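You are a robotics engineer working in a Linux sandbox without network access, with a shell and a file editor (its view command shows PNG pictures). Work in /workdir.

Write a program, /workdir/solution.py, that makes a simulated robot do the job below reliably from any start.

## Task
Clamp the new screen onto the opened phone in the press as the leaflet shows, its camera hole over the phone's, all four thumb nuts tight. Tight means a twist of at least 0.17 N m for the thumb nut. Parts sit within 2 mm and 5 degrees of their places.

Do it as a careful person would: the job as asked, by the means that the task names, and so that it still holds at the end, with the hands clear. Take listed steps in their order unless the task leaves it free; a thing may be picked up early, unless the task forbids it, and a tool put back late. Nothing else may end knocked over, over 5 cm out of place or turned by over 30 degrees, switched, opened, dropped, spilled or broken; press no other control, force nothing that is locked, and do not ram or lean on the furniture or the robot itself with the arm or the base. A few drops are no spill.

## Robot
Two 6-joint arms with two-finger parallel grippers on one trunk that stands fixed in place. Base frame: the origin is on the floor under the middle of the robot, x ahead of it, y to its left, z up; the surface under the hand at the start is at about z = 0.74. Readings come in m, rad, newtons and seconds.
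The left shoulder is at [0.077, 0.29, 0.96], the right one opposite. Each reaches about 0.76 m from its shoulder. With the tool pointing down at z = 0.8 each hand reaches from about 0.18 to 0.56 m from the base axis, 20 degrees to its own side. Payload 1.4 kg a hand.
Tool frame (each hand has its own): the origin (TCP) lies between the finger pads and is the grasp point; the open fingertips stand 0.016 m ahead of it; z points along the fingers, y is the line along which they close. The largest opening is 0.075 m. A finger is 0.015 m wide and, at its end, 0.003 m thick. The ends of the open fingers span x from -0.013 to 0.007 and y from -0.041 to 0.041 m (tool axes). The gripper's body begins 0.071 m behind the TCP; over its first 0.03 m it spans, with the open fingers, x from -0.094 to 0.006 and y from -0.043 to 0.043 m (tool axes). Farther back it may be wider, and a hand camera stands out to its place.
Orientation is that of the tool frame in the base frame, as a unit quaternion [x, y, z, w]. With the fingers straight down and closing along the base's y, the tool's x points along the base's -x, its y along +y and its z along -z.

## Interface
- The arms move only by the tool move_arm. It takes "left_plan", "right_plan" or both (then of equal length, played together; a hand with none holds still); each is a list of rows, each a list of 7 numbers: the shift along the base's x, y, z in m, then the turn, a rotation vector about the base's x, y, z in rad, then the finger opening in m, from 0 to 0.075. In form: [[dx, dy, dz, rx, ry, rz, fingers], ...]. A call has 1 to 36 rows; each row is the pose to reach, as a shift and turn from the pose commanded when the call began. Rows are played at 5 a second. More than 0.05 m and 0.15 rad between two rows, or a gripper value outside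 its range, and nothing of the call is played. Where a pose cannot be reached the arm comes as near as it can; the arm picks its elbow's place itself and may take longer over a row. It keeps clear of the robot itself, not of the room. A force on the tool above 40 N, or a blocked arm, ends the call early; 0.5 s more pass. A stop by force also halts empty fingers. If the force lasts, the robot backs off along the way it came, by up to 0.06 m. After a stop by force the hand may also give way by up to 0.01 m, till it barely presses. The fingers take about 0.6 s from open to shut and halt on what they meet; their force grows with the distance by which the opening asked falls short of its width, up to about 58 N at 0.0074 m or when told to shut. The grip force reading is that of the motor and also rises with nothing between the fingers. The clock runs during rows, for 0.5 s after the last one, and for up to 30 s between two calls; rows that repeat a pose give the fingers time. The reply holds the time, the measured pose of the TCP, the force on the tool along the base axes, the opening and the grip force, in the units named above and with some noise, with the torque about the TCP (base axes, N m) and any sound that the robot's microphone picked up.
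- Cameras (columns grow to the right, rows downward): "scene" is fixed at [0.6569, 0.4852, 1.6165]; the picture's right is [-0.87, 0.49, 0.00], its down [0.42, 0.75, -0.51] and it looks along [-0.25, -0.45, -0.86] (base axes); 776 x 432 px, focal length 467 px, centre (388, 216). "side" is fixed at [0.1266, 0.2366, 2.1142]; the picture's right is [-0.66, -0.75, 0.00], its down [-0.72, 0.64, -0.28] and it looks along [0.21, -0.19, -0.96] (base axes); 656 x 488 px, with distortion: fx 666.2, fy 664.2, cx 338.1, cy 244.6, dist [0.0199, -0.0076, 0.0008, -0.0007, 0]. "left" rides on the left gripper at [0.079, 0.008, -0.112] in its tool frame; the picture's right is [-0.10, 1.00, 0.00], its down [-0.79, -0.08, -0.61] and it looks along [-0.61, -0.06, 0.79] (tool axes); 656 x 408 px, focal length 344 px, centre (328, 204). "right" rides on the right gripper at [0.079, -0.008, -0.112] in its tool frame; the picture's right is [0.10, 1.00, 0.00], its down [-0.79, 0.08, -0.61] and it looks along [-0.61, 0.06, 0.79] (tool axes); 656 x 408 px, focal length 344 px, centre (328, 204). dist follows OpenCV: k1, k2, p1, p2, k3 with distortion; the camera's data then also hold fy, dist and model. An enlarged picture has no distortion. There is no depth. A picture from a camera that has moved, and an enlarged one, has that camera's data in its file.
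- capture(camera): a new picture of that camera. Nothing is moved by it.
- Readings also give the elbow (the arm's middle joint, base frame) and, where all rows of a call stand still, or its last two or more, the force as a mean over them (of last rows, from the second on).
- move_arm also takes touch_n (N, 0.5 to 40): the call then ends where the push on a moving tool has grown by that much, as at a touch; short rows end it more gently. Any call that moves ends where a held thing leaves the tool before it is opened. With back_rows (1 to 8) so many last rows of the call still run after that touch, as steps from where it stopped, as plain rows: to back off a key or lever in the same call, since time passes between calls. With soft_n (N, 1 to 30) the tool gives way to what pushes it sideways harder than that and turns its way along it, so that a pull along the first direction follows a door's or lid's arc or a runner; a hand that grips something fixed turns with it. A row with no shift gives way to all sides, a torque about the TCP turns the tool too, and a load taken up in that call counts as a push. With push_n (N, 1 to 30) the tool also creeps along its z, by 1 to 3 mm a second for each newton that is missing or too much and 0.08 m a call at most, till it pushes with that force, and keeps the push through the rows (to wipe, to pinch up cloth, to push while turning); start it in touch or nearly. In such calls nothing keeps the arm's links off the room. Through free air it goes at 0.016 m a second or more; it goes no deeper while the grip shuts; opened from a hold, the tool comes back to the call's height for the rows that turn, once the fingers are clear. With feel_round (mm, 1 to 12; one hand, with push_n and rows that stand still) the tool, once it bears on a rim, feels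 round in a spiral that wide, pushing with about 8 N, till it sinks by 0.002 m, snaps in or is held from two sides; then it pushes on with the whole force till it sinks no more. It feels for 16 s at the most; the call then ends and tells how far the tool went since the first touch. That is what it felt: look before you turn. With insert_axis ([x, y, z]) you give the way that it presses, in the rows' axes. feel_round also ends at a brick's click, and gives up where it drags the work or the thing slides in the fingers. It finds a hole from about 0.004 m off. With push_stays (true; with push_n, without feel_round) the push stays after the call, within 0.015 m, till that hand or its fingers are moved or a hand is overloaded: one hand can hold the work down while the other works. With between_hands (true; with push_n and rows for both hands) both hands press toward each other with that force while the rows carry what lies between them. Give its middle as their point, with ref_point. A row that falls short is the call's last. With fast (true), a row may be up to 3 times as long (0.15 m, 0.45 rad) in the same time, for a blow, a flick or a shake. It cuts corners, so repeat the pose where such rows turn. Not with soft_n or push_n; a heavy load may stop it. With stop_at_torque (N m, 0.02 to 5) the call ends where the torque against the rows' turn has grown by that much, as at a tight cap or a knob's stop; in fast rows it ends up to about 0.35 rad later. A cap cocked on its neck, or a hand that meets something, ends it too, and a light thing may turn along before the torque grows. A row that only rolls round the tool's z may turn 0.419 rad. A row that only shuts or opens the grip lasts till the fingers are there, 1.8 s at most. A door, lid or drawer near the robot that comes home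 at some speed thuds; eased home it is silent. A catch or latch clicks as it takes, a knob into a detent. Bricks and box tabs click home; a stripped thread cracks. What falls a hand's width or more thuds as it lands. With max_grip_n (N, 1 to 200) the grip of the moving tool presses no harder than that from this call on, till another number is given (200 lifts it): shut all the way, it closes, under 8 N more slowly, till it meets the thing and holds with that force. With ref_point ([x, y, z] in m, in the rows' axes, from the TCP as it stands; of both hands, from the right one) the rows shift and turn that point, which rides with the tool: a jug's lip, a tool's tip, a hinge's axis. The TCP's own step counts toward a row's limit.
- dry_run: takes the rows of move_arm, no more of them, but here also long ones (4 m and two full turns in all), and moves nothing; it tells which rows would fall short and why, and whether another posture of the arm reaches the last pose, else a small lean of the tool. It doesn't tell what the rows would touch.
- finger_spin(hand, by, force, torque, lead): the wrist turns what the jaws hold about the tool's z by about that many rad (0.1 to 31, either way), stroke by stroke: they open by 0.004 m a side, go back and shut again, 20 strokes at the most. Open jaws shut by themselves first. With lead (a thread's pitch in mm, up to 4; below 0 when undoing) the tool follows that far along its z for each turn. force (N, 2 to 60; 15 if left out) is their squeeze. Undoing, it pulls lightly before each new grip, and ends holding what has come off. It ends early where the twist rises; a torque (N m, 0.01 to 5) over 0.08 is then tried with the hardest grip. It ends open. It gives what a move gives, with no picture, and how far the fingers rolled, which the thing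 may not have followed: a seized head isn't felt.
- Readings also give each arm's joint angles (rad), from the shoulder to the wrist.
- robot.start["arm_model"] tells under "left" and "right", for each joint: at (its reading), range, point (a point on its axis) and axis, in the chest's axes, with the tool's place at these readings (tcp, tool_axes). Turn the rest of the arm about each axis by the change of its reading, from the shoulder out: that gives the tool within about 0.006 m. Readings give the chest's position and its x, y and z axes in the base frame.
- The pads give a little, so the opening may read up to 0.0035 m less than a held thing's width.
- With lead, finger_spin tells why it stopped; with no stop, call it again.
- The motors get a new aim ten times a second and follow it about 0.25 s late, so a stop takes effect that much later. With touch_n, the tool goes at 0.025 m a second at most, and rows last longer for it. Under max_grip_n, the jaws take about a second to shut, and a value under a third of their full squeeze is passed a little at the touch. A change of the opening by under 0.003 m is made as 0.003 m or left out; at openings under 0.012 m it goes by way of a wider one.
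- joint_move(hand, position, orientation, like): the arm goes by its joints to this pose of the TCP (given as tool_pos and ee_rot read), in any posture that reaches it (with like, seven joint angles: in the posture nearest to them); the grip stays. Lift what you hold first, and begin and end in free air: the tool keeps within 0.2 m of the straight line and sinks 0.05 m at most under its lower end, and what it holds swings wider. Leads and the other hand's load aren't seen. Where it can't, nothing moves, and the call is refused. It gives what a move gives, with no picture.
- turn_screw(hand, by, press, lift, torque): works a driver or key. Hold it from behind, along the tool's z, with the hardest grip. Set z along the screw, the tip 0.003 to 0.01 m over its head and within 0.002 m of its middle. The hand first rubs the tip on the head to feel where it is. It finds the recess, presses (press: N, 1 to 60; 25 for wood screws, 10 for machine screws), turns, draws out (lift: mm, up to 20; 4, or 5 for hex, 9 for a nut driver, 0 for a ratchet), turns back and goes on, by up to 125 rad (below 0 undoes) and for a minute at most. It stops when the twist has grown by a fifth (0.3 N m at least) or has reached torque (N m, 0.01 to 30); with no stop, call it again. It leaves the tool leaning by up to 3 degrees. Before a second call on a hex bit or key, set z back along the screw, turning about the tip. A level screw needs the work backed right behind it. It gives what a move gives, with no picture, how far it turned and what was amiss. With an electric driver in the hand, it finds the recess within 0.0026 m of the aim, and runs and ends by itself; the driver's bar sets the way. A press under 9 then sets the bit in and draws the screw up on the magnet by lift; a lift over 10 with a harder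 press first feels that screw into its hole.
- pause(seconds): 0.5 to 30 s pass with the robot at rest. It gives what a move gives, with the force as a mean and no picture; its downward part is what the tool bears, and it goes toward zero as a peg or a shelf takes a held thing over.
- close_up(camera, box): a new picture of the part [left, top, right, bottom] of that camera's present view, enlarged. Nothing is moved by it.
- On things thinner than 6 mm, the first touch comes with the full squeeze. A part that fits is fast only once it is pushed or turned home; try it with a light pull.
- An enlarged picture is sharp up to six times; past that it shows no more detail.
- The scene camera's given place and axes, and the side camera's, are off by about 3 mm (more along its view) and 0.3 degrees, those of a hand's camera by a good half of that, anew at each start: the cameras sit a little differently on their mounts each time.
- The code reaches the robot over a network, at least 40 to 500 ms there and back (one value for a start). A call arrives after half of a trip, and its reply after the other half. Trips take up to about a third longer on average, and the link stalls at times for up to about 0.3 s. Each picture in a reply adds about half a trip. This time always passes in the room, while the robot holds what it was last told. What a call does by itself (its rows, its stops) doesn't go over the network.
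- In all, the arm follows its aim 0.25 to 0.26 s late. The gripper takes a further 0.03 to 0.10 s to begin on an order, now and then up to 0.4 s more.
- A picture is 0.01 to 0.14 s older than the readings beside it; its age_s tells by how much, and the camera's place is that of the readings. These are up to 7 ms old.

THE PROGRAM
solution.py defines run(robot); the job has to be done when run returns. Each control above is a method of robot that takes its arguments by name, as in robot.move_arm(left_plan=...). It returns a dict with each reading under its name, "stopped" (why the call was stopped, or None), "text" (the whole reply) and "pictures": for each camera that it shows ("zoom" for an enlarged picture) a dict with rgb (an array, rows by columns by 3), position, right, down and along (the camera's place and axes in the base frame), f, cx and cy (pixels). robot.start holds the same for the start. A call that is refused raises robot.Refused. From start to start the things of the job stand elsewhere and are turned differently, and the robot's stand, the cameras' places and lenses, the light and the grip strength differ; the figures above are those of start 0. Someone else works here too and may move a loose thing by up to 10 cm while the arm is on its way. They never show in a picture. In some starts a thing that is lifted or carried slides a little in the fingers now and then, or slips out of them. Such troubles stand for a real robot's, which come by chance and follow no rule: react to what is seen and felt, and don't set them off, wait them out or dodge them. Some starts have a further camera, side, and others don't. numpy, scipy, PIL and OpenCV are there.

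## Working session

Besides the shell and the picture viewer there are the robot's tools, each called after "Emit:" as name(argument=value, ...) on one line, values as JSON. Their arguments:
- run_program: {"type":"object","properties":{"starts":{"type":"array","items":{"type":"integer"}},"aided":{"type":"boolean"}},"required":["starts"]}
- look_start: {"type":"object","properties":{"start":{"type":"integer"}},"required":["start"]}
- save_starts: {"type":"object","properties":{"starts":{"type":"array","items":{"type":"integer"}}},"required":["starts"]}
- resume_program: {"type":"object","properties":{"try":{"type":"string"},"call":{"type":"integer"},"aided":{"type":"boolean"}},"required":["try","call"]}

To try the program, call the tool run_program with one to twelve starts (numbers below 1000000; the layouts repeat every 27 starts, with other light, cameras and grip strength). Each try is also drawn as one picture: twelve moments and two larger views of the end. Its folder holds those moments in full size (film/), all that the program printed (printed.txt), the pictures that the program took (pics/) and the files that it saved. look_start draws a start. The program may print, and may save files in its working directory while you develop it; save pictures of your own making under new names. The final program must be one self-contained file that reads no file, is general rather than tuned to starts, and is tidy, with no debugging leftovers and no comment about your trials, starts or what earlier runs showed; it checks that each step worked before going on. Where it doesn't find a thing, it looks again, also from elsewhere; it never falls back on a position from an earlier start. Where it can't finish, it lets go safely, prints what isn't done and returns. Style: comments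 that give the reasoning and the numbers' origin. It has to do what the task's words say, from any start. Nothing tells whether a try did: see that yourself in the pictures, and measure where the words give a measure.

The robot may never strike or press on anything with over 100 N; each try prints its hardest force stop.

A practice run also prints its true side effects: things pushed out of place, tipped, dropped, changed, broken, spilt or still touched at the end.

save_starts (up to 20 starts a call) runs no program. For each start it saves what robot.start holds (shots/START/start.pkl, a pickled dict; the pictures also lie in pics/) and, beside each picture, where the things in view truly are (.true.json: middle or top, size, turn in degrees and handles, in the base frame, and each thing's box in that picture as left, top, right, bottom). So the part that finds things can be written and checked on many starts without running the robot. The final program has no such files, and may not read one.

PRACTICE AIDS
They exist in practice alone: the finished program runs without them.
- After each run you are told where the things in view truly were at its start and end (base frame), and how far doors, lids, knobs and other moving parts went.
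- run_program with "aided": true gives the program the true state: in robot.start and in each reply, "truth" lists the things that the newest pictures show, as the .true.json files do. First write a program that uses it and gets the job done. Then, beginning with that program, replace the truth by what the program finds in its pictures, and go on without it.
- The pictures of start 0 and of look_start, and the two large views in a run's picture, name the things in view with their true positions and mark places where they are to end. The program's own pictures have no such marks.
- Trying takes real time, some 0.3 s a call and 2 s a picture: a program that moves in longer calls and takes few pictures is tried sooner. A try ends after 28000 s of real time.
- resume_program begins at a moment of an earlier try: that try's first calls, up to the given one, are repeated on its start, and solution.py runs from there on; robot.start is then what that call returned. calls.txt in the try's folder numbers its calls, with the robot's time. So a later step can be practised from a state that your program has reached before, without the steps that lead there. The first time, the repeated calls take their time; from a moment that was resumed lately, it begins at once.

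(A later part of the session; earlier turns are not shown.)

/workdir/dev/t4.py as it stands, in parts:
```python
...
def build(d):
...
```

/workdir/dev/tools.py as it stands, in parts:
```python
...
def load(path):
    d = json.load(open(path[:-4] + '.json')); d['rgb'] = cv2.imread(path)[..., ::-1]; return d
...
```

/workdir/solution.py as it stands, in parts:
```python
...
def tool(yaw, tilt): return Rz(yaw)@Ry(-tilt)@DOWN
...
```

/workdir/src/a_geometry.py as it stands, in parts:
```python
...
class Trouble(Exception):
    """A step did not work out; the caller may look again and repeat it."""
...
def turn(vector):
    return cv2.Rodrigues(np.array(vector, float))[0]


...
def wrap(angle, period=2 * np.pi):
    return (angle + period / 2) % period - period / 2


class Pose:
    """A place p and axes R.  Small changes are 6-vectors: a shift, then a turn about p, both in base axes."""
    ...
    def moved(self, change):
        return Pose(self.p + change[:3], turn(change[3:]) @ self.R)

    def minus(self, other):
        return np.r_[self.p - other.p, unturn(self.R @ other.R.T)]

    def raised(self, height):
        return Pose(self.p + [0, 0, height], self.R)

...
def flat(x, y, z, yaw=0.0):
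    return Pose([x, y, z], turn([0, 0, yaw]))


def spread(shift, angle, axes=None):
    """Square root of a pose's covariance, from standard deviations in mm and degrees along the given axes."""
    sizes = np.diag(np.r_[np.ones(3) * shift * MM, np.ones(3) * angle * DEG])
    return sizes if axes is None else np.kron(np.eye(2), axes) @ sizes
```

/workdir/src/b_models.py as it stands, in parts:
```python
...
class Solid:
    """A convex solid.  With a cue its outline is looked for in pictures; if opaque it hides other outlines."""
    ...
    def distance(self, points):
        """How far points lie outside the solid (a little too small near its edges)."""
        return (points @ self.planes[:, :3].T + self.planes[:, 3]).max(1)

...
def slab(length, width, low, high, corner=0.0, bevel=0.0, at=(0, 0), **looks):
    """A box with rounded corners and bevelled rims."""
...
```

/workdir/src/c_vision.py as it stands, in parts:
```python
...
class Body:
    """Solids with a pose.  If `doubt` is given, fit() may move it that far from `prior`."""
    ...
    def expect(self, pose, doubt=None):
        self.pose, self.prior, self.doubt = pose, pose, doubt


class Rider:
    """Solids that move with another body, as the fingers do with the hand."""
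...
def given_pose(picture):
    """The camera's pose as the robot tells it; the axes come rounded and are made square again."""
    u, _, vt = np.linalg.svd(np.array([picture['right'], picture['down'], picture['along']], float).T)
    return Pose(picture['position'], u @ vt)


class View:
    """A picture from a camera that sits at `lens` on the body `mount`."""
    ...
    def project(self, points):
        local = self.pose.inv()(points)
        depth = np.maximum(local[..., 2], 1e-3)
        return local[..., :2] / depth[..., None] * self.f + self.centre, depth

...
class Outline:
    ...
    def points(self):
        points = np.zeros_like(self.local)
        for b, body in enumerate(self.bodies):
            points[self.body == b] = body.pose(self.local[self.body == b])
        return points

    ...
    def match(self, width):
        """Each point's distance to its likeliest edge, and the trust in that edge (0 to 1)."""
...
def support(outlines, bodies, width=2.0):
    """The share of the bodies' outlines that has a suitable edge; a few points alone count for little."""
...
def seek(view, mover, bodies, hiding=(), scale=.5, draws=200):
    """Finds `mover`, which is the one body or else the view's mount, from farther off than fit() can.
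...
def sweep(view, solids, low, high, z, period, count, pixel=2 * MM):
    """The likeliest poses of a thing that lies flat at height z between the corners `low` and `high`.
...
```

```bash
cd /workdir; cat > src/d_arm.py <<'E'

# ----------------------------------------------------------------------------------------------------- arms

# The links as robot.start["arm_model"] gives them.  The joints are counted here as: swing about the vertical,
# upper arm from the vertical, elbow, wrist pitch, wrist yaw, roll.
SHOULDER, SHOULDER_AHEAD = np.array([.06, .30, 0]), .02      # from the chest; the right one is mirrored
UPPER_ARM, FOREARM, FOREARM_BEND, WRIST = .264, np.hypot(.245, .06), np.arctan2(.06, .245), .074
HAND = np.array([.044, 0, .1663])                            # from the wrist's yaw axis to the TCP, tool axes
DOWN = np.diag([-1., 1, -1])                                 # fingers straight down, closing along y
# The elbow is straight at 0.24 rad; near there a millimetre of reach takes a large turn, so it stays bent.
LOWEST = np.array([-1.5, -1.5, .50, -1.53, -1.53, -2.05])
HIGHEST = np.array([1.5, 2.0, 3.0, 1.53, 1.53, 2.05])
# How far each joint stays behind its aim because of friction, in rad (for the swing, with its play).  The
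# elbow's sign makes it work with the shoulder, so that a shake goes mostly up and down.
FRICTION = np.array([7, 18, -11, 9, 9, 9]) * 1e-3
WIDE_OPEN = 75 * MM
FINGERTIP, HALF_TIP = 15 * MM, 6 * MM                        # the tip's flat end: how far ahead, half its width


def leaning(yaw, lean):
    """Tool axes with the fingers leaning from straight down toward the heading `yaw`."""
    return turn([0, 0, yaw]) @ turn([0, -lean, 0]) @ DOWN


def fingers(opening, cue=None):
    """The two fingers, each as its tip and its root, as measured in the hand cameras' pictures."""
    # Cross-sections: z, then x of the front and back edge, then the thickness at the front and back edge.
    sections = [(14.8, -5.7, 5.9, 2.2, 2.8), (-10, -25.6, 5.3, 3, 7.7), (-60, -66, 11, 6, 28)]
    return [Solid([(x, side * (opening / MM / 2 + y), z) for z, front, back, thin, thick in sections[k:k + 2]
                   for x, y in [(front, 0), (front, thin), (back, 0), (back, thick)]], cue=None if k else cue)
            for side in (1, -1) for k in (0, 1)]


GRIPPER_BODY = [slab(106, 128, -100, -58, at=(-41, 0))]
HAND_CAMERA = [slab(32, 42, -136, -104, at=(85, 0))]


class Arm:
    """One arm.  Poses that it is given are true ones; it learns from its camera how they differ from its readings."""

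    def __init__(self, robot, hand):
        self.robot, self.hand, self.side = robot, hand, 1 if hand == 'left' else -1
        self.base = np.array(robot.start['chest position']) + SHOULDER * [1, self.side, 1]
        self.note(robot.start)
        self.aim, self.opening = self.read, WIDE_OPEN
        self.given_lens = self.lens = self.read.inv() @ given_pose(robot.start['pictures'][hand])
        self.sightings, self.latest = [], np.zeros(6)
        self.load = self.grip = None        # the thing in the fingers, and its pose in the tool's frame

    def note(self, reply):
        self.read = Pose(reply[self.hand + '_tool_pos'], Rotation.from_quat(reply[self.hand + '_ee_rot']).as_matrix())
        self.width = reply[self.hand + '_gripper_width']
        self.force, self.torque = np.array(reply[self.hand + '_ft_force']), np.array(reply[self.hand + '_ft_torque'])

    # Kinematics, in terms of the readings.

    def joints(self, p, R):
        """The joint angles for one or many tool poses; out of reach, the elbow comes out straight."""
        x, y, z = np.moveaxis(p - R @ HAND - self.base, -1, 0)
        swing, axes = np.arctan2(y, x), R @ DOWN
        ahead = np.cos(swing) * axes[..., 0, 2] + np.sin(swing) * axes[..., 1, 2]
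        across = np.cos(swing)[..., None] * axes[..., 1, :] - np.sin(swing)[..., None] * axes[..., 0, :]
        pitch = np.arctan2(ahead, axes[..., 2, 2])
        r, h = np.hypot(x, y) - SHOULDER_AHEAD + WRIST * np.sin(pitch), z + WRIST * np.cos(pitch)
        bend = np.arccos(np.clip((r * r + h * h - UPPER_ARM ** 2 - FOREARM ** 2) / (2 * UPPER_ARM * FOREARM), -1, 1))
        upper = np.arctan2(r, h) - np.arctan2(FOREARM * np.sin(bend), UPPER_ARM + FOREARM * np.cos(bend))
        return np.stack([swing, upper, bend + FOREARM_BEND, pitch + np.pi - upper - bend - FOREARM_BEND,
                         -np.arcsin(np.clip(across[..., 2], -1, 1)), np.arctan2(across[..., 0], across[..., 1])], -1)

    def pose_at(self, joints):
        swing, upper, elbow, wrist, yaw, roll = joints
        fore, pitch = upper + elbow - FOREARM_BEND, upper + elbow + wrist - np.pi
        r = SHOULDER_AHEAD + UPPER_ARM * np.sin(upper) + FOREARM * np.sin(fore) - WRIST * np.sin(pitch)
        h = UPPER_ARM * np.cos(upper) + FOREARM * np.cos(fore) - WRIST * np.cos(pitch)
        R = turn([0, 0, swing]) @ turn([0, pitch, 0]) @ turn([yaw, 0, 0]) @ turn([0, 0, roll]) @ DOWN
        return Pose(self.base + [r * np.cos(swing), r * np.sin(swing), h] + R @ HAND, R)

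    def slack(self, p, R):
        """How far (rad) the nearest joint is from its limit; below zero where the pose cannot be reached."""
        joints = self.joints(p, R)
        return np.minimum(joints - LOWEST, HIGHEST - joints).min(-1)

    # The difference between the true pose and the reading.

    def error(self, read):
        """Its expected value and covariance at this reading, by Gaussian-process regression on the sightings."""
        def kernel(a, b):
            # One part is fixed in the room (it includes the scene camera's error, up to 20 mm on the table),
            # one turns with the tool, and one changes with the posture.  Together: "some mm and 2 to 6 degrees".
            room, posture = spread(np.array([9, 9, 4]), 1.5), spread(3.5, 1.0)
            return (room @ room + spread(3, 1.8, a[1]) @ spread(3, 1.8, b[1]).T
                    + posture @ posture * np.exp(-np.sum((a[0] - b[0]) ** 2) / (2 * .7 ** 2)))

        here = self.joints(read.p, read.R), read.R
        known = sorted(self.sightings, key=lambda sighting: np.linalg.norm(sighting[0] - here[0]))[:8]
        if not known:
            return np.zeros(6), kernel(here, here)
        links = np.hstack([kernel(here, sighting) for sighting in known])
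        among = np.block([[kernel(a, b) + (a[3] if a is b else 0) for b in known] for a in known])
        gain = np.linalg.solve(among, links.T).T
        return gain @ np.concatenate([sighting[2] for sighting in known]), kernel(here, here) - gain @ links.T

    def learn(self, read, true, covariance):
        """Keeps a sighting of the true pose; it replaces older ones from nearly the same posture."""
        joints, error = self.joints(read.p, read.R), true.minus(read)
        self.sightings = [old for old in self.sightings if np.linalg.norm(old[0] - joints) > .08]
        self.sightings.append((joints, read.R, error, 4 * covariance + spread(.7, .15) ** 2))
        self.latest = error - self.error(read)[0]

    @property
    def pose(self):
        return self.read.moved(self.error(self.read)[0] + self.latest)

    def reading_for(self, pose):
        read = pose
        for _ in range(2):
            read = pose.moved(-self.error(read)[0] - self.latest)
        return read

    def reaches(self, pose):
        read = self.reading_for(pose)
        return self.slack(read.p, read.R) > 0

    # Motion.

    def play(self, aims, openings=None, **options):
        """Plays aims (in terms of the readings) as rows, in as many calls as that takes."""
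        openings = openings or [self.opening] * len(aims)
        for k in range(0, len(aims), 36):
            rows = [[*map(float, aim.minus(self.aim)), float(opening)]
                    for aim, opening in zip(aims[k:k + 36], openings[k:k + 36])]
            reply = self.robot.move_arm(**{self.hand + '_plan': rows}, **options)
            self.note(reply)
            self.aim, self.opening = aims[k + len(rows) - 1], rows[-1][6]
            if reply['stopped']:
                self.aim = self.read        # after a stop the robot holds the pose that it got to
                raise Trouble(f'the {self.hand} arm stopped: {reply["stopped"]}')

    def route(self, start, end, step):
        """Aims that turn the joints evenly, at most `step` and 0.12 rad apart (a row may have 0.15)."""
        first, last = self.joints(start.p, start.R), self.joints(end.p, end.R)
        for count in range(1, 400):
            aims = [start] + [self.pose_at(first + (last - first) * k / count) for k in range(1, count + 1)]
            changes = np.array([b.minus(a) for a, b in zip(aims, aims[1:])])
            if np.linalg.norm(changes[:, :3], axis=1).max() <= step and np.linalg.norm(changes[:, 3:], axis=1).max() <= .12:
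                break
        return aims[1:]

    def shaken(self, aims, sizes):
        """The aims with every joint rocked to and fro by `sizes` times its friction, 0.4 s each way.

        Rocked by its friction, a joint follows its aim without lag; as the rocking dies away, it comes to rest
        within about half a millimetre instead of up to ten."""
        return [self.pose_at(self.joints(aim.p, aim.R) + FRICTION * size * (-1) ** k)
                for k, (aim, size) in enumerate(zip(aims, sizes)) for _ in range(2)]

    def go(self, *poses, step=.04):
        """Moves briskly through free air."""
        aims = [self.aim]
        for pose in poses:
            aims += self.route(aims[-1], self.reading_for(pose), step)
        self.play(aims[1:] + aims[-1:])

    def creep(self, *poses, step=3 * MM, shake=1.4, free=True):
        """Moves exactly and comes to rest.  In `free` air the place of rest shows what the aim really was."""
        aims = [self.aim]
        for pose in poses:
            aims += self.route(aims[-1], self.reading_for(pose), step)
        fading = list(np.linspace(shake, .4, 8)) + [0]
        self.play(self.shaken(aims[1:] + aims[-1:] * len(fading), [1] * (len(aims) - 1) + fading))
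        if free:
            self.aim = self.aim.moved(.8 * self.read.minus(self.aim))

    def set_fingers(self, opening, force=None):
        self.play([self.aim] * 3, [opening] * 3, **({'max_grip_n': force} if force else {}))

    def park(self):
        """Folds the arm away to its own side, where it hides nothing from a camera above the table."""
        heading = self.side * 45 * DEG
        rest = Pose([self.base[0] + .15 * np.cos(heading), self.base[1] + .15 * np.sin(heading), TABLE + .16], leaning(heading, 0))
        if np.linalg.norm(self.aim.p - rest.p) > .02:
            self.play(self.route(self.aim, rest, .04) + [rest])

E
cat > src/e_bench.py <<'E'

# ------------------------------------------------------------------------------------------------ the bench

# The turn after which each thing looks the same (0: any turn).
PERIOD = {'bed': np.pi, 'pad': np.pi, 'plate': np.pi, 'phone': 2 * np.pi, 'screen': 2 * np.pi, 'nut': 0,
          'parts tray': np.pi, 'phone tray': 2 * np.pi}
WORK_AREA = (.20, -.55), (.74, .55)       # the part of the table that the arms can work on
SEEN = .40                                # the share of an outline that has to show; chance gives under 0.3


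class Thing(Body):
    def __init__(self, kind, pose):
        super().__init__(MODELS[kind], pose)
        self.kind, self.in_press = kind, kind == 'bed'

    def loosen(self, shift, angle):
        """Lets fit() move the thing that far (mm, degrees) on its support."""
        if self.kind == 'bed':              # it is fixed to the table, and all else is measured from it
            return self.expect(self.pose)
        # Trays and nuts stand flat; the flat parts may lie on an edge or on each other.
        rise, tilt = (.3, .1) if self.kind in ('nut', 'parts tray', 'phone tray') else (.7 * shift, angle)
        yaw = .01 if self.kind == 'nut' else angle
        self.expect(self.pose, spread(np.array([shift, shift, rise]), np.array([tilt, tilt, yaw])))


class Bench:
    """What is known of the things on the table, and the ways of looking at them."""

    def __init__(self, robot):
        self.robot, self.things = robot, []
        self.arms = [Arm(robot, 'left'), Arm(robot, 'right')]
        picture = robot.start['pictures']['scene']
        self.camera = Body([], given_pose(picture))
        self.overview = View(picture, self.camera)

    def all(self, kind):
        return [thing for thing in self.things if thing.kind == kind]

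    def resting(self):
        return [thing for thing in self.things if all(thing is not arm.load for arm in self.arms)]

    # The scene camera.

    def enlarge(self, centre, radius):
        """An enlarged scene picture of what lies within `radius` of `centre`."""
        view = self.overview
        ring = np.array(centre) + radius * np.array([[np.cos(a), np.sin(a), 0] for a in np.arange(8) * np.pi / 4])
        pixels = view.project(np.vstack([ring, ring + [0, 0, .03]]))[0]
        half = view.size / 2 * np.clip((np.ptp(pixels, axis=0) / view.size).max(), 1 / 6, 1)
        middle = np.clip((pixels.min(0) + pixels.max(0)) / 2, half, view.size - half)
        box = [float(edge) for edge in (*(middle - half), *(middle + half))]
        return View(self.robot.close_up(camera='scene', box=box)['pictures']['zoom'], self.camera)

    def floor(self, point):
        """The height of the mat or the tray's floor at a point."""
        inside = any(tray.solids[0].distance(tray.pose.inv()([[*point[:2], TABLE + 5 * MM]]))[0] < 0
                     for tray in self.all('parts tray') + self.all('phone tray'))
        return TABLE + 4 * MM * inside

    def judge(self, view, kind, pose):
        """Fits a thing that may be at `pose`; returns how well it shows, and the thing."""
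        on_table = kind in ('bed', 'parts tray', 'phone tray')
        thing = Thing(kind, flat(*pose.p[:2], TABLE if on_table else self.floor(pose.p), pose.yaw))
        sight = pose.p - view.pose.p
        if kind == 'screen':                # it may lie on the phone or the rest, so its height is open
            thing.pose = pose
        thing.pose.p[:2] = pose.p[:2] + (thing.pose.p - pose.p)[2] * sight[:2] / sight[2]
        rise, tilt = (6, 4) if kind == 'screen' else (.2, .1) if on_table or kind == 'nut' else (1.5, 1)
        thing.expect(thing.pose, spread(np.array([4, 4, rise]), np.array([tilt, tilt, .01 if kind == 'nut' else 3])))
        pixel = np.linalg.norm(sight) / view.f
        others = [other for other in self.resting() if 'tray' not in other.kind]
        seek(view, thing, [thing], others, min(pixel / (1.2 * MM), 1), 60)
        return support(fit([view], [thing], others, (3, 1.5)), [thing]), thing

    def find(self, kind, count=1):
        """Searches the work area for things of a kind and adds them, checking each guess in an enlarged picture."""
        z = TABLE + {'screen': 11, 'bed': 0, 'parts tray': 0, 'phone tray': 0}.get(kind, 4) * MM
        radius = max(solid.radius for solid in MODELS[kind]) + .02
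        for guess in sweep(self.overview, MODELS[kind], *WORK_AREA, z, PERIOD[kind], count + 3):
            if len(self.all(kind)) < count and all(np.linalg.norm(guess.p - t.pose.p) > .02 for t in self.all(kind)):
                view = self.enlarge(guess.p, radius)
                turns = (0, np.pi) if PERIOD[kind] > np.pi else (0, np.pi / 2) if kind == 'parts tray' else (0,)
                shown, thing = max((self.judge(view, kind, guess @ flat(0, 0, 0, yaw)) for yaw in turns), key=lambda r: r[0])
                if shown > SEEN:
                    self.things.append(thing)
        return len(self.all(kind)) >= count

    def survey(self):
        for arm in self.arms:
            arm.park()
        self.overview = View(self.robot.capture(camera='scene')['pictures']['scene'], self.camera)
        self.things = []
        for kind in ('bed', 'parts tray', 'phone tray', 'screen', 'phone', 'pad', 'plate', 'nut'):
            self.find(kind, 4 if kind == 'nut' else 1)
        self.bed = self.all('bed')[0]
        self.bed.expect(flat(*self.bed.pose.p[:2], TABLE, wrap(self.bed.pose.yaw, np.pi)))

    # The hand cameras.

    def hand_picture(self, arm, near):
        # This box holds the fingertips and all that lies before them, enlarged 1.6 times.
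        if near:
            return self.robot.close_up(camera=arm.hand, box=[123, 0, 533, 255])['pictures']['zoom']
        return self.robot.capture(camera=arm.hand)['pictures'][arm.hand]

    def calibrate(self, arm):
        """Measures where the hand's camera sits, which is told only to 2 mm, from the fingertips in its picture."""
        picture = self.robot.close_up(camera=arm.hand, box=[164, 90, 492, 294])['pictures']['zoom']
        camera = Body([], arm.given_lens, spread(2.5, .15))
        view, tips = View(picture, camera), Body(fingers(WIDE_OPEN, 'dark'), Pose())
        seek(view, camera, [tips], draws=60)
        shown = support(fit([view], [tips], (), (3, 1.5, 1.5), 2), [tips])
        if shown > SEEN:
            arm.lens = camera.pose
        return shown > SEEN

    def look(self, arm, near=True):
        """Takes a picture from the hand and fits the held part, the hand itself and the things around it."""
        picture = self.hand_picture(arm, near)
        read = given_pose(picture) @ arm.given_lens.inv()
        error, covariance = arm.error(read)
        hand = Body([], read.moved(error))
        view = View(picture, hand, arm.lens)
        hiding = [Rider(fingers(arm.width) + GRIPPER_BODY, hand)]
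        shown = {}
        if arm.load:
            # The fingers fix the part sideways; it can slide between them and pivot about their line.
            arm.load.expect(hand.pose @ arm.grip, spread(np.array([2.5, .6, 2.5]), np.array([1, 3, 1]), hand.pose.R))
            seek(view, arm.load, [arm.load], hiding, .4, 100)
            shown[arm.load] = support(fit([view], [arm.load], hiding, (3, 1.5, 1.5)), [arm.load])
            arm.grip = hand.pose.inv() @ arm.load.pose
            hiding.append(Rider(arm.load.solids, hand, arm.grip))
        hand.expect(hand.pose, np.linalg.cholesky(covariance + spread(1.5, .4) ** 2))
        things = [thing for thing in self.resting() if np.linalg.norm(thing.pose.p - hand.pose.p) < .40]
        for thing in things:
            thing.loosen(1.5, .7)
        seek(view, hand, things, hiding, .35 if near else .5)
        outlines = fit([view], things, hiding, (4, 2, 1.5))
        shown.update({thing: support(outlines, [thing]) for thing in things})
        if support(outlines, things) > SEEN:
            arm.learn(read, hand.pose, hand.covariance)
        if arm.load:
            arm.load.pose = hand.pose @ arm.grip
        arm.read = read
        return shown

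E
cat > dev/debug.py <<'E'

# ======== development hooks ========
import time as _time, os as _os
_T0=_time.time(); _count=[0]; _robot=[None]; _truth=[[]]; _clock=[0]
SAVE=True
def log(*a): print('[%4.0f|%3d|%4.0fs]'%(_time.time()-_T0,_count[0],_clock[0]),*a,flush=True)
class Spy:
    def __init__(s,r): s._r=r; s.start=r.start; s.Refused=r.Refused
    def __getattr__(s,n):
        f=getattr(s._r,n)
        def g(**k):
            _count[0]+=1; rep=f(**k)
            if 'truth' in rep and rep['truth']: _truth[0]=rep['truth']
            _clock[0]=rep.get('time_s',_clock[0])
            if n=='move_arm':
                extra=[l for l in rep['text'].split('\n') if l.strip() and not l.startswith(('left_','right_','chest','time_s')) and 'joints allow' not in l]
                if rep['stopped'] or any(w in ' '.join(extra) for w in('sound','reach','short','heard')): log('   reply:',rep['stopped'],extra)
            return rep
        return g
_last=[None]
_fit=fit
def fit(views,bodies,hiding=(),widths=(6,3,1.5),spacing=4.0):
    o=_fit(views,bodies,hiding,widths,spacing)
    if spacing<=4: _last.append(o); del _last[:-3]
    return o
def _save(name,outs):
    if not SAVE: return
    im=outs[0].view.rgb[...,::-1].astype(np.uint8).copy()
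    for o in outs:
        gap,like=o.match(2); px=o.view.project(o.points())[0]
        for p,l in zip(px,like): cv2.circle(im,tuple(int(v) for v in np.round(p*16)),14,(0,int(255*min(1,1.5*l)),int(255*max(0,1-1.5*l))),-1,cv2.LINE_AA,4)
    cv2.imwrite('v%03d_%s.jpg'%(_count[0],name),im)
def mm(v): return '('+' '.join('%.1f'%(x*1000) for x in v)+')'
def dg(v): return '('+' '.join('%.1f'%(x/DEG) for x in v)+')'
def d6(v): return mm(v[:3])+dg(v[3:])
def pp(P): return mm(P.p-[0,0,TABLE])+'y%.1f t%.1f'%(P.yaw/DEG,P.tilt/DEG)
_judge=Bench.judge
def judge(s,view,kind,pose):
    r=_judge(s,view,kind,pose); log('judge',kind,'%.2f'%r[0],pp(r[1].pose)); _save('j_'+kind.replace(' ','')+'%.0f'%(100*r[0]),_last[-1]); return r
Bench.judge=judge
_cal=Bench.calibrate
def calibrate(s,arm):
    r=_cal(s,arm); log('calibrate',arm.hand,r,d6(arm.lens.minus(arm.given_lens))); _save('cal',_last[-1]); return r
Bench.calibrate=calibrate
_look=Bench.look
def look(s,arm,*a,**k):
    before=arm.pose; g0=arm.grip; t=_time.time()
    r=_look(s,arm,*a,**k)
    outs=[o[0] for o in _last if o and o[0].view is _last[-1][0].view]
    log('look',arm.hand[0],'surprise',d6(arm.pose.minus(before)),'err',d6(arm.pose.minus(arm.read)),' '.join('%s:%.2f'%(th.kind[:5],v) for th,v in r.items() if v>0),('grip '+d6(arm.grip.minus(g0)) if arm.load and g0 else ''),'%.1fs'%(_time.time()-t))
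    _save('look',outs); return r
Bench.look=look
def tr(name): return [(t['centre'],t['yaw']+90,t['tilt'],t['foot_top_z']) for t in _truth[0] if name in t['name']]
E
cat > dev/build.sh <<'E'
#!/bin/bash
# build.sh [experiment.py]: with an argument, a development build with hooks
cd /workdir
if [ -z "$1" ]; then cat src/[a-z]_*.py > solution.py; else cat src/[a-z]_*.py dev/debug.py "$1" > solution.py; fi
python3 -m py_compile solution.py
E
chmod +x dev/build.sh
cat > dev/x1.py <<'E'
def grasp_pose(lean, along, tip):
    return Pose([along - 10*MM*np.sin(lean), 0, tip + FINGERTIP*np.cos(lean) + HALF_TIP*abs(np.sin(lean))], leaning(0, lean))
def vantage(tool):
    v=tool@Pose([.015,0,-.11]); v.p[2]=max(v.p[2],TABLE+.12); return v
def run(robot):
    B=Bench(Spy(robot)); B.survey()
    for a in B.arms: B.calibrate(a)
    for arm in B.arms:
        for lean in np.arange(6,50,2)*DEG:
            G=B.bed.pose@Pose([0,0,.04])@grasp_pose(lean,0,0); H=G.raised(.03)
            if arm.slack(H.p,H.R)>.2: break
        log(arm.hand,'lean',lean/DEG)
        V=vantage(G); arm.go(V); B.look(arm,False); B.look(arm)
        arm.go(G.raised(.03)); B.look(arm)
        rng=np.random.default_rng(1)
        for k in range(10):
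            goal=G.raised(.01).moved(np.r_[rng.normal(size=3)*.002,0,0,rng.normal()*.01]) if k%3==0 else goal
            arm.creep(goal); log('   read miss',d6(arm.pose.minus(goal))); B.look(arm); log('   true miss',d6(arm.pose.minus(goal)))
        arm.go(V); arm.park()
E
dev/build.sh dev/x1.py
```

```text
(no output)
```

Emit:
run_program(starts=[7], aided=true)

```text
start 7: the program ran to its end; ended at 148 s after 70 calls; force stops 0; side effects: none; picture: runs/016_start7/film.png
truly, at the start (base frame, m): red press pad middle [0.514, -0.283, 0.748], turned -93.0 degrees; gold opened phone middle [0.52, 0.166, 0.748], turned -85.0 degrees; white-rimmed screen middle [0.474, 0.178, 0.754], turned -130.0 degrees; clear press plate middle [0.52, -0.175, 0.762], turned -93.0 degrees; thumb nut middle [0.418, -0.128, 0.751], turned -93.0 degrees; thumb nut middle [0.416, -0.18, 0.751], turned -93.0 degrees; thumb nut middle [0.413, -0.231, 0.751], turned -93.0 degrees; thumb nut middle [0.41, -0.283, 0.751], turned -93.0 degrees; blue parts tray middle [0.493, -0.21, 0.745], turned -93.0 degrees; screen press bed middle [0.51, -0.01, 0.769], turned -90.0 degrees; blue parts tray middle [0.516, 0.212, 0.745], turned -85.0 degrees
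truly, at the end (base frame, m): red press pad middle [0.514, -0.283, 0.748], turned -93.0 degrees; gold opened phone middle [0.52, 0.166, 0.748], turned -85.0 degrees; white-rimmed screen middle [0.474, 0.178, 0.754], turned -130.0 degrees; clear press plate middle [0.52, -0.175, 0.762], turned -93.0 degrees; thumb nut middle [0.418, -0.128, 0.751], turned -93.0 degrees; thumb nut middle [0.416, -0.18, 0.751], turned -93.0 degrees; thumb nut middle [0.413, -0.231, 0.751], turned -93.0 degrees; thumb nut middle [0.41, -0.283, 0.751], turned -93.0 degrees; blue parts tray middle [0.493, -0.21, 0.745], turned -93.0 degrees; blue parts tray middle [0.516, 0.212, 0.745], turned -85.0 degrees
s] look r surprise (0.8 0.1 0.2)(-0.0 0.0 -0.0) err (-6.3 -10.4 -8.0)(-2.2 3.0 0.7) bed:0.65 parts:0.49 phone:0.60 plate:0.72  1.4s
[  98| 52| 100s]    true miss (2.4 1.5 4.1)(0.1 -0.3 0.1)
[ 101| 53| 106s]    read miss (-0.7 0.2 3.1)(0.1 -0.0 0.0)
[ 102| 54| 106s] look r surprise (0.4 0.6 0.3)(-0.0 0.1 -0.0) err (-6.4 -9.9 -7.8)(-2.2 3.0 0.7) bed:0.66 parts:0.50 phone:0.60 plate:0.72  1.4s
[ 102| 54| 106s]    true miss (-0.3 0.8 3.4)(0.1 0.1 -0.0)
[ 106| 55| 111s]    read miss (-1.5 -1.3 -4.3)(-0.4 0.2 -0.0)
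[ 107| 56| 111s] look r surprise (0.4 0.3 0.3)(0.0 0.1 0.0) err (-6.4 -9.7 -7.8)(-2.2 3.0 0.7) bed:0.66 parts:0.48 phone:0.52 plate:0.77  1.1s
[ 107| 56| 111s]    true miss (-1.0 -1.0 -3.9)(-0.4 0.2 0.0)
[ 111| 57| 116s]    read miss (0.7 0.5 1.9)(0.2 -0.1 -0.1)
[ 112| 58| 116s] look r surprise (0.3 0.4 0.3)(-0.1 -0.0 0.1) err (-6.4 -9.4 -7.9)(-2.2 3.0 0.7) bed:0.67 parts:0.50 phone:0.58 plate:0.75  1.3s
[ 112| 58| 116s]    true miss (1.0 0.9 2.2)(0.1 -0.1 0.0)
[ 115| 59| 121s]    read miss (0.9 0.5 2.3)(0.0 0.1 0.3)
[ 116| 60| 121s] look r surprise (-0.1 0.3 0.2)(0.0 0.0 -0.0) err (-7.0 -9.3 -8.1)(-2.2 3.0 0.8) bed:0.67 parts:0.49 phone:0.56 phone:0.04 plate:0.75  1.0s
[ 116| 60| 121s]    true miss (0.9 0.8 2.5)(0.0 0.1 0.3)
[ 119| 61| 126s]    read miss (-0.4 1.2 -2.5)(0.2 -0.1 -0.0)
[ 120| 62| 126s] look r surprise (1.1 -0.6 0.6)(-0.1 -0.0 -0.1) err (-6.2 -9.7 -7.6)(-2.2 2.9 0.7) bed:0.66 parts:0.50 phone:0.58 plate:0.75  1.3s
[ 120| 62| 126s]    true miss (0.7 0.6 -1.8)(0.1 -0.1 -0.1)
[ 122| 63| 131s]    read miss (0.9 -0.9 1.6)(-0.1 -0.1 0.1)
[ 123| 64| 131s] look r surprise (0.2 0.5 0.5)(-0.1 0.0 -0.0) err (-6.4 -9.1 -7.7)(-2.2 2.9 0.8) bed:0.67 parts:0.51 phone:0.53 plate:0.74  1.0s
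[ 123| 64| 131s]    true miss (1.1 -0.4 2.1)(-0.2 -0.1 0.1)
[ 126| 65| 136s]    read miss (-0.1 -0.1 -0.5)(0.1 -0.1 -0.3)
[ 127| 66| 136s] look r surprise (0.9 -1.1 -0.0)(-0.1 0.1 -0.1) err (-6.3 -9.9 -7.7)(-2.2 3.0 0.6) bed:0.68 parts:0.47 phone:0.58 plate:0.74  1.3s
[ 127| 66| 136s]    true miss (0.8 -1.2 -0.5)(-0.0 0.0 -0.4)
[ 130| 67| 141s]    read miss (-0.3 0.3 4.0)(0.2 -0.0 -0.1)
[ 131| 68| 141s] look r surprise (1.3 -0.4 1.3)(-0.1 -0.1 -0.0) err (-5.6 -10.5 -7.4)(-2.3 2.9 0.6) bed:0.68 parts:0.49 phone:0.60 plate:0.73  1.0s
[ 131| 68| 141s]    true miss (1.0 -0.1 5.3)(0.1 -0.1 -0.1)
[ 135| 70| 148s]    reply: None ["right hand out of reach, approached as far as the arm can: row 20 (row 20: the arm would meet the robot's body; short by 0.004 m and 0.0 rad)"]
```

```bash
cd /workdir && ls && ls src dev runs && cat src/a_geometry.py src/b_models.py
```

```text
__pycache__
dev
pics
runs
shots
solution.py
src
start0
dev:
an1.py
an2.py
an3.py
base.py
build.sh
cal.py
debug.py
dims.pkl
err0.pkl
kin.py
lib.py
m.png
m2.png
mont.py
scenes0.png
scenes1.png
scenes2.png
scenes3.png
summ.py
t1.py
t2.py
t3.py
t4.py
t5.py
t6.py
t7.py
tools.py
tri.py
vis.py
x1.py

runs:
002_start0
004_start0
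005_start0
006_start0
007_start0
008_start0
009_start0
010_start0
011_start0
012_start0
013_start0
014_start10
014_start13
014_start2
014_start5
015_start13
015_start2
015_start5
016_start7

src:
a_geometry.py
b_models.py
c_vision.py
d_arm.py
e_bench.py
"""Clamps a new screen onto an opened phone in the screen press.

The leaflet's order is: red pad, phone, screen, clear plate, four thumb nuts, with both camera holes at the
end of the bed that is away from the robot.

The arms are soft and their readings are off by millimetres and degrees, while the bed's guides leave half a
millimetre.  So nothing is done by dead reckoning: the outlines of small 3-D models are fitted to the pictures,
which tells where the fingers, the held part and the bed are relative to each other, and the arm is moved by
the difference.  Lengths are in metres, except in the models and where MM is written.
"""
import cv2
import numpy as np
from scipy.spatial import ConvexHull
from scipy.spatial.transform import Rotation

MM = 1e-3
DEG = np.pi / 180
TABLE = 0.74


class Trouble(Exception):
    """A step did not work out; the caller may look again and repeat it."""


# ---------------------------------------------------------------------------------------------------- poses

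def turn(vector):
    return cv2.Rodrigues(np.array(vector, float))[0]


def unturn(matrix):
    return Rotation.from_matrix(matrix).as_rotvec()


def wrap(angle, period=2 * np.pi):
    return (angle + period / 2) % period - period / 2


class Pose:
    """A place p and axes R.  Small changes are 6-vectors: a shift, then a turn about p, both in base axes."""

    def __init__(self, p=(0, 0, 0), R=None):
        self.p = np.array(p, float)
        self.R = np.eye(3) if R is None else R

    def __matmul__(self, other):
        return Pose(self.p + self.R @ other.p, self.R @ other.R)

    def __call__(self, points):
        return np.asarray(points) @ self.R.T + self.p

    def inv(self):
        return Pose(-self.R.T @ self.p, self.R.T)

    def moved(self, change):
        return Pose(self.p + change[:3], turn(change[3:]) @ self.R)

    def minus(self, other):
        return np.r_[self.p - other.p, unturn(self.R @ other.R.T)]

    def raised(self, height):
        return Pose(self.p + [0, 0, height], self.R)

    @property
    def yaw(self):
        return np.arctan2(self.R[1, 0], self.R[0, 0])

    @property
    def tilt(self):
        return np.arccos(np.clip(self.R[2, 2], -1, 1))


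def flat(x, y, z, yaw=0.0):
    return Pose([x, y, z], turn([0, 0, yaw]))


def spread(shift, angle, axes=None):
    """Square root of a pose's covariance, from standard deviations in mm and degrees along the given axes."""
    sizes = np.diag(np.r_[np.ones(3) * shift * MM, np.ones(3) * angle * DEG])
    return sizes if axes is None else np.kron(np.eye(2), axes) @ sizes


# --------------------------------------------------------------------------------------------------- models

# What tells the inside of a thing from what is around it: weights on the step in log R, G, B across its
# outline, divided by a typical step.  Steps in the logarithm do not depend on a camera's gain or colour cast.
CUES = {
    'red': np.array([1, -.5, -.5]) / .40,
    'light': np.array([1, 1, 1]) / .75,
    'dark': np.array([-1, -1, -1]) / .75,
    'gold': np.array([.6, .4, -1]) / .40,
    'green': np.array([-1, 1, 0]) / .30,
    'grey': np.array([.6, -1, .4]) / .10,       # against the green mat
    'blue': np.array([0, -1, 1]) / .25,
    'clear': np.array([1, .3, -.3]) / .12,      # the plate is a thin milky veil
    'any': None,                                # steel mirrors whatever is near
}


class Solid:
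    """A convex solid.  With a cue its outline is looked for in pictures; if opaque it hides other outlines."""

    def __init__(self, points, cue=None, opaque=True, weight=1.0):
        self.points, self.opaque, self.weight = np.array(points) * MM, opaque, weight
        self.cue = list(CUES).index(cue) if cue else None
        self.centre = self.points.mean(0)
        self.radius = np.linalg.norm(self.points - self.centre, axis=1).max()
        hull = ConvexHull(self.points)
        self.planes = np.unique(hull.equations.round(7), axis=0)
        edges = [(np.delete(hull.simplices[i], k), hull.equations[[i, j]])
                 for i, others in enumerate(hull.neighbors) for k, j in enumerate(others)
                 if i < j and hull.equations[i, :3] @ hull.equations[j, :3] < 1 - 1e-7]
        self.edges = self.points[np.array([ends for ends, _ in edges])]
        self.edge_faces = np.array([faces for _, faces in edges])

    def distance(self, points):
        """How far points lie outside the solid (a little too small near its edges)."""
        return (points @ self.planes[:, :3].T + self.planes[:, 3]).max(1)

    def entry(self, origin, rays):
        """How far along each ray it enters the solid; infinite where it misses."""
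        slope = rays @ self.planes[:, :3].T
        with np.errstate(divide='ignore', invalid='ignore'):
            t = -(self.planes[:, :3] @ origin + self.planes[:, 3]) / slope
        enter = np.where(slope < 0, t, -np.inf).max(1)
        leave = np.where(slope > 0, t, np.inf).min(1)
        return np.where((enter < leave) & (leave > 0), enter, np.inf)


def slab(length, width, low, high, corner=0.0, bevel=0.0, at=(0, 0), **looks):
    """A box with rounded corners and bevelled rims."""
    arc = np.linspace(0, 1, 7 if corner > 2 else 3) if corner else np.array([.5])
    levels = [(low, bevel), (low + bevel, 0), (high - bevel, 0), (high, bevel)] if bevel else [(low, 0), (high, 0)]
    points = []
    for z, inset in levels:
        r = max(corner - inset, 0.01)
        for k, (sx, sy) in enumerate([(1, 1), (-1, 1), (-1, -1), (1, -1)]):
            points += [[at[0] + sx * (length / 2 - inset - r) + r * np.cos(a),
                        at[1] + sy * (width / 2 - inset - r) + r * np.sin(a), z] for a in np.pi / 2 * (k + arc)]
    return Solid(points, **looks)


def disc(diameter, low, high, bevel=0.0, **more):
    return slab(diameter + .01, diameter + .01, low, high, diameter / 2, bevel, **more)


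def patch(length, width, z, **more):
    return slab(length, width, z, z + .05, opaque=False, **more)


def spot(diameter, z, **more):
    return disc(diameter, z, z + .05, opaque=False, **more)


def tray(length, width):
    """The blue outline, the floor, and the four sides of the rim."""
    rims = [slab(length - 14, 5, 0, 11, at=(0, s * (width / 2 - 2.5))) for s in (1, -1)]
    rims += [slab(5, width - 14, 0, 11, at=(s * (length / 2 - 2.5), 0)) for s in (1, -1)]
    return [slab(length, width, 0, 11, 11, 1, cue='blue', opaque=False, weight=.5), slab(length - 8, width - 8, 0, 4)] + rims


# Sizes in mm, as measured in enlarged pictures.  Each model has its origin in the middle of its underside and
# x along its length, toward the camera hole where it has one.
CORNERS = [(1, 1), (-1, -1), (1, -1), (-1, 1)]
STUDS = [(42 * sx, 50 * sy) for sx, sy in CORNERS]       # in crosswise order
MODELS = {
    'bed': [slab(166, 132, 2, 14, 7, 1, cue='grey')]
    + [disc(5.7, 14, 45, at=at, cue='any') for at in STUDS]
    + [disc(5.85, 45, 58, .6, at=at, cue='any') for at in STUDS]
    + [slab(16.8, 4, 14, 33.8, .9, .6, at=(59.0 * sx, 32.4 * sy), cue='light') for sx, sy in CORNERS]
    + [slab(4, 16.8, 14, 33.8, .9, .6, at=(65.4 * sx, 26.0 * sy), cue='light') for sx, sy in CORNERS],
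    'pad': [slab(125.7, 59.6, 0, 8, 4.8, .5, cue='red')],
    'phone': [slab(125.6, 59, 0, 9, 4.5, .7, cue='gold', weight=.4),
              patch(116.1, 50.6, 9, corner=3, cue='light'),
              patch(58.5, 42.3, 9, at=(-12.2, 0), cue='dark'),
              patch(24.3, 42.3, 9, at=(33, 0), cue='green'),
              patch(8.5, 22.2, 9, at=(-50.6, 0), cue='red'),
              spot(8.9, 9, at=(51.5, 0), cue='dark')],
    'screen': [slab(125.9, 59.9, 0, 3, 5, .4, cue='light'),
               patch(93.7, 51.4, 3, at=(-.7, 0), cue='dark'),
               spot(8.9, 3, at=(52.6, 0), cue='dark')],
    'plate': [slab(51.7, 13.7, 12, 36, 1.2, .8, cue='dark'),
              patch(131.7, 123.8, 11.8, cue='clear'),
              patch(118, 54, 4, cue='clear', weight=.3)]
    + [spot(7.6, 11.8, at=at, cue='any') for at in STUDS],
    'nut': [disc(23.6, 4.4, 15, .4, cue='gold'), spot(8, 15, cue='dark')],
    'parts tray': tray(220, 226),
    'phone tray': tray(200, 226) + [slab(116, 50, 4, 11, at=(0, 45), cue='any', weight=.3)],
}
```

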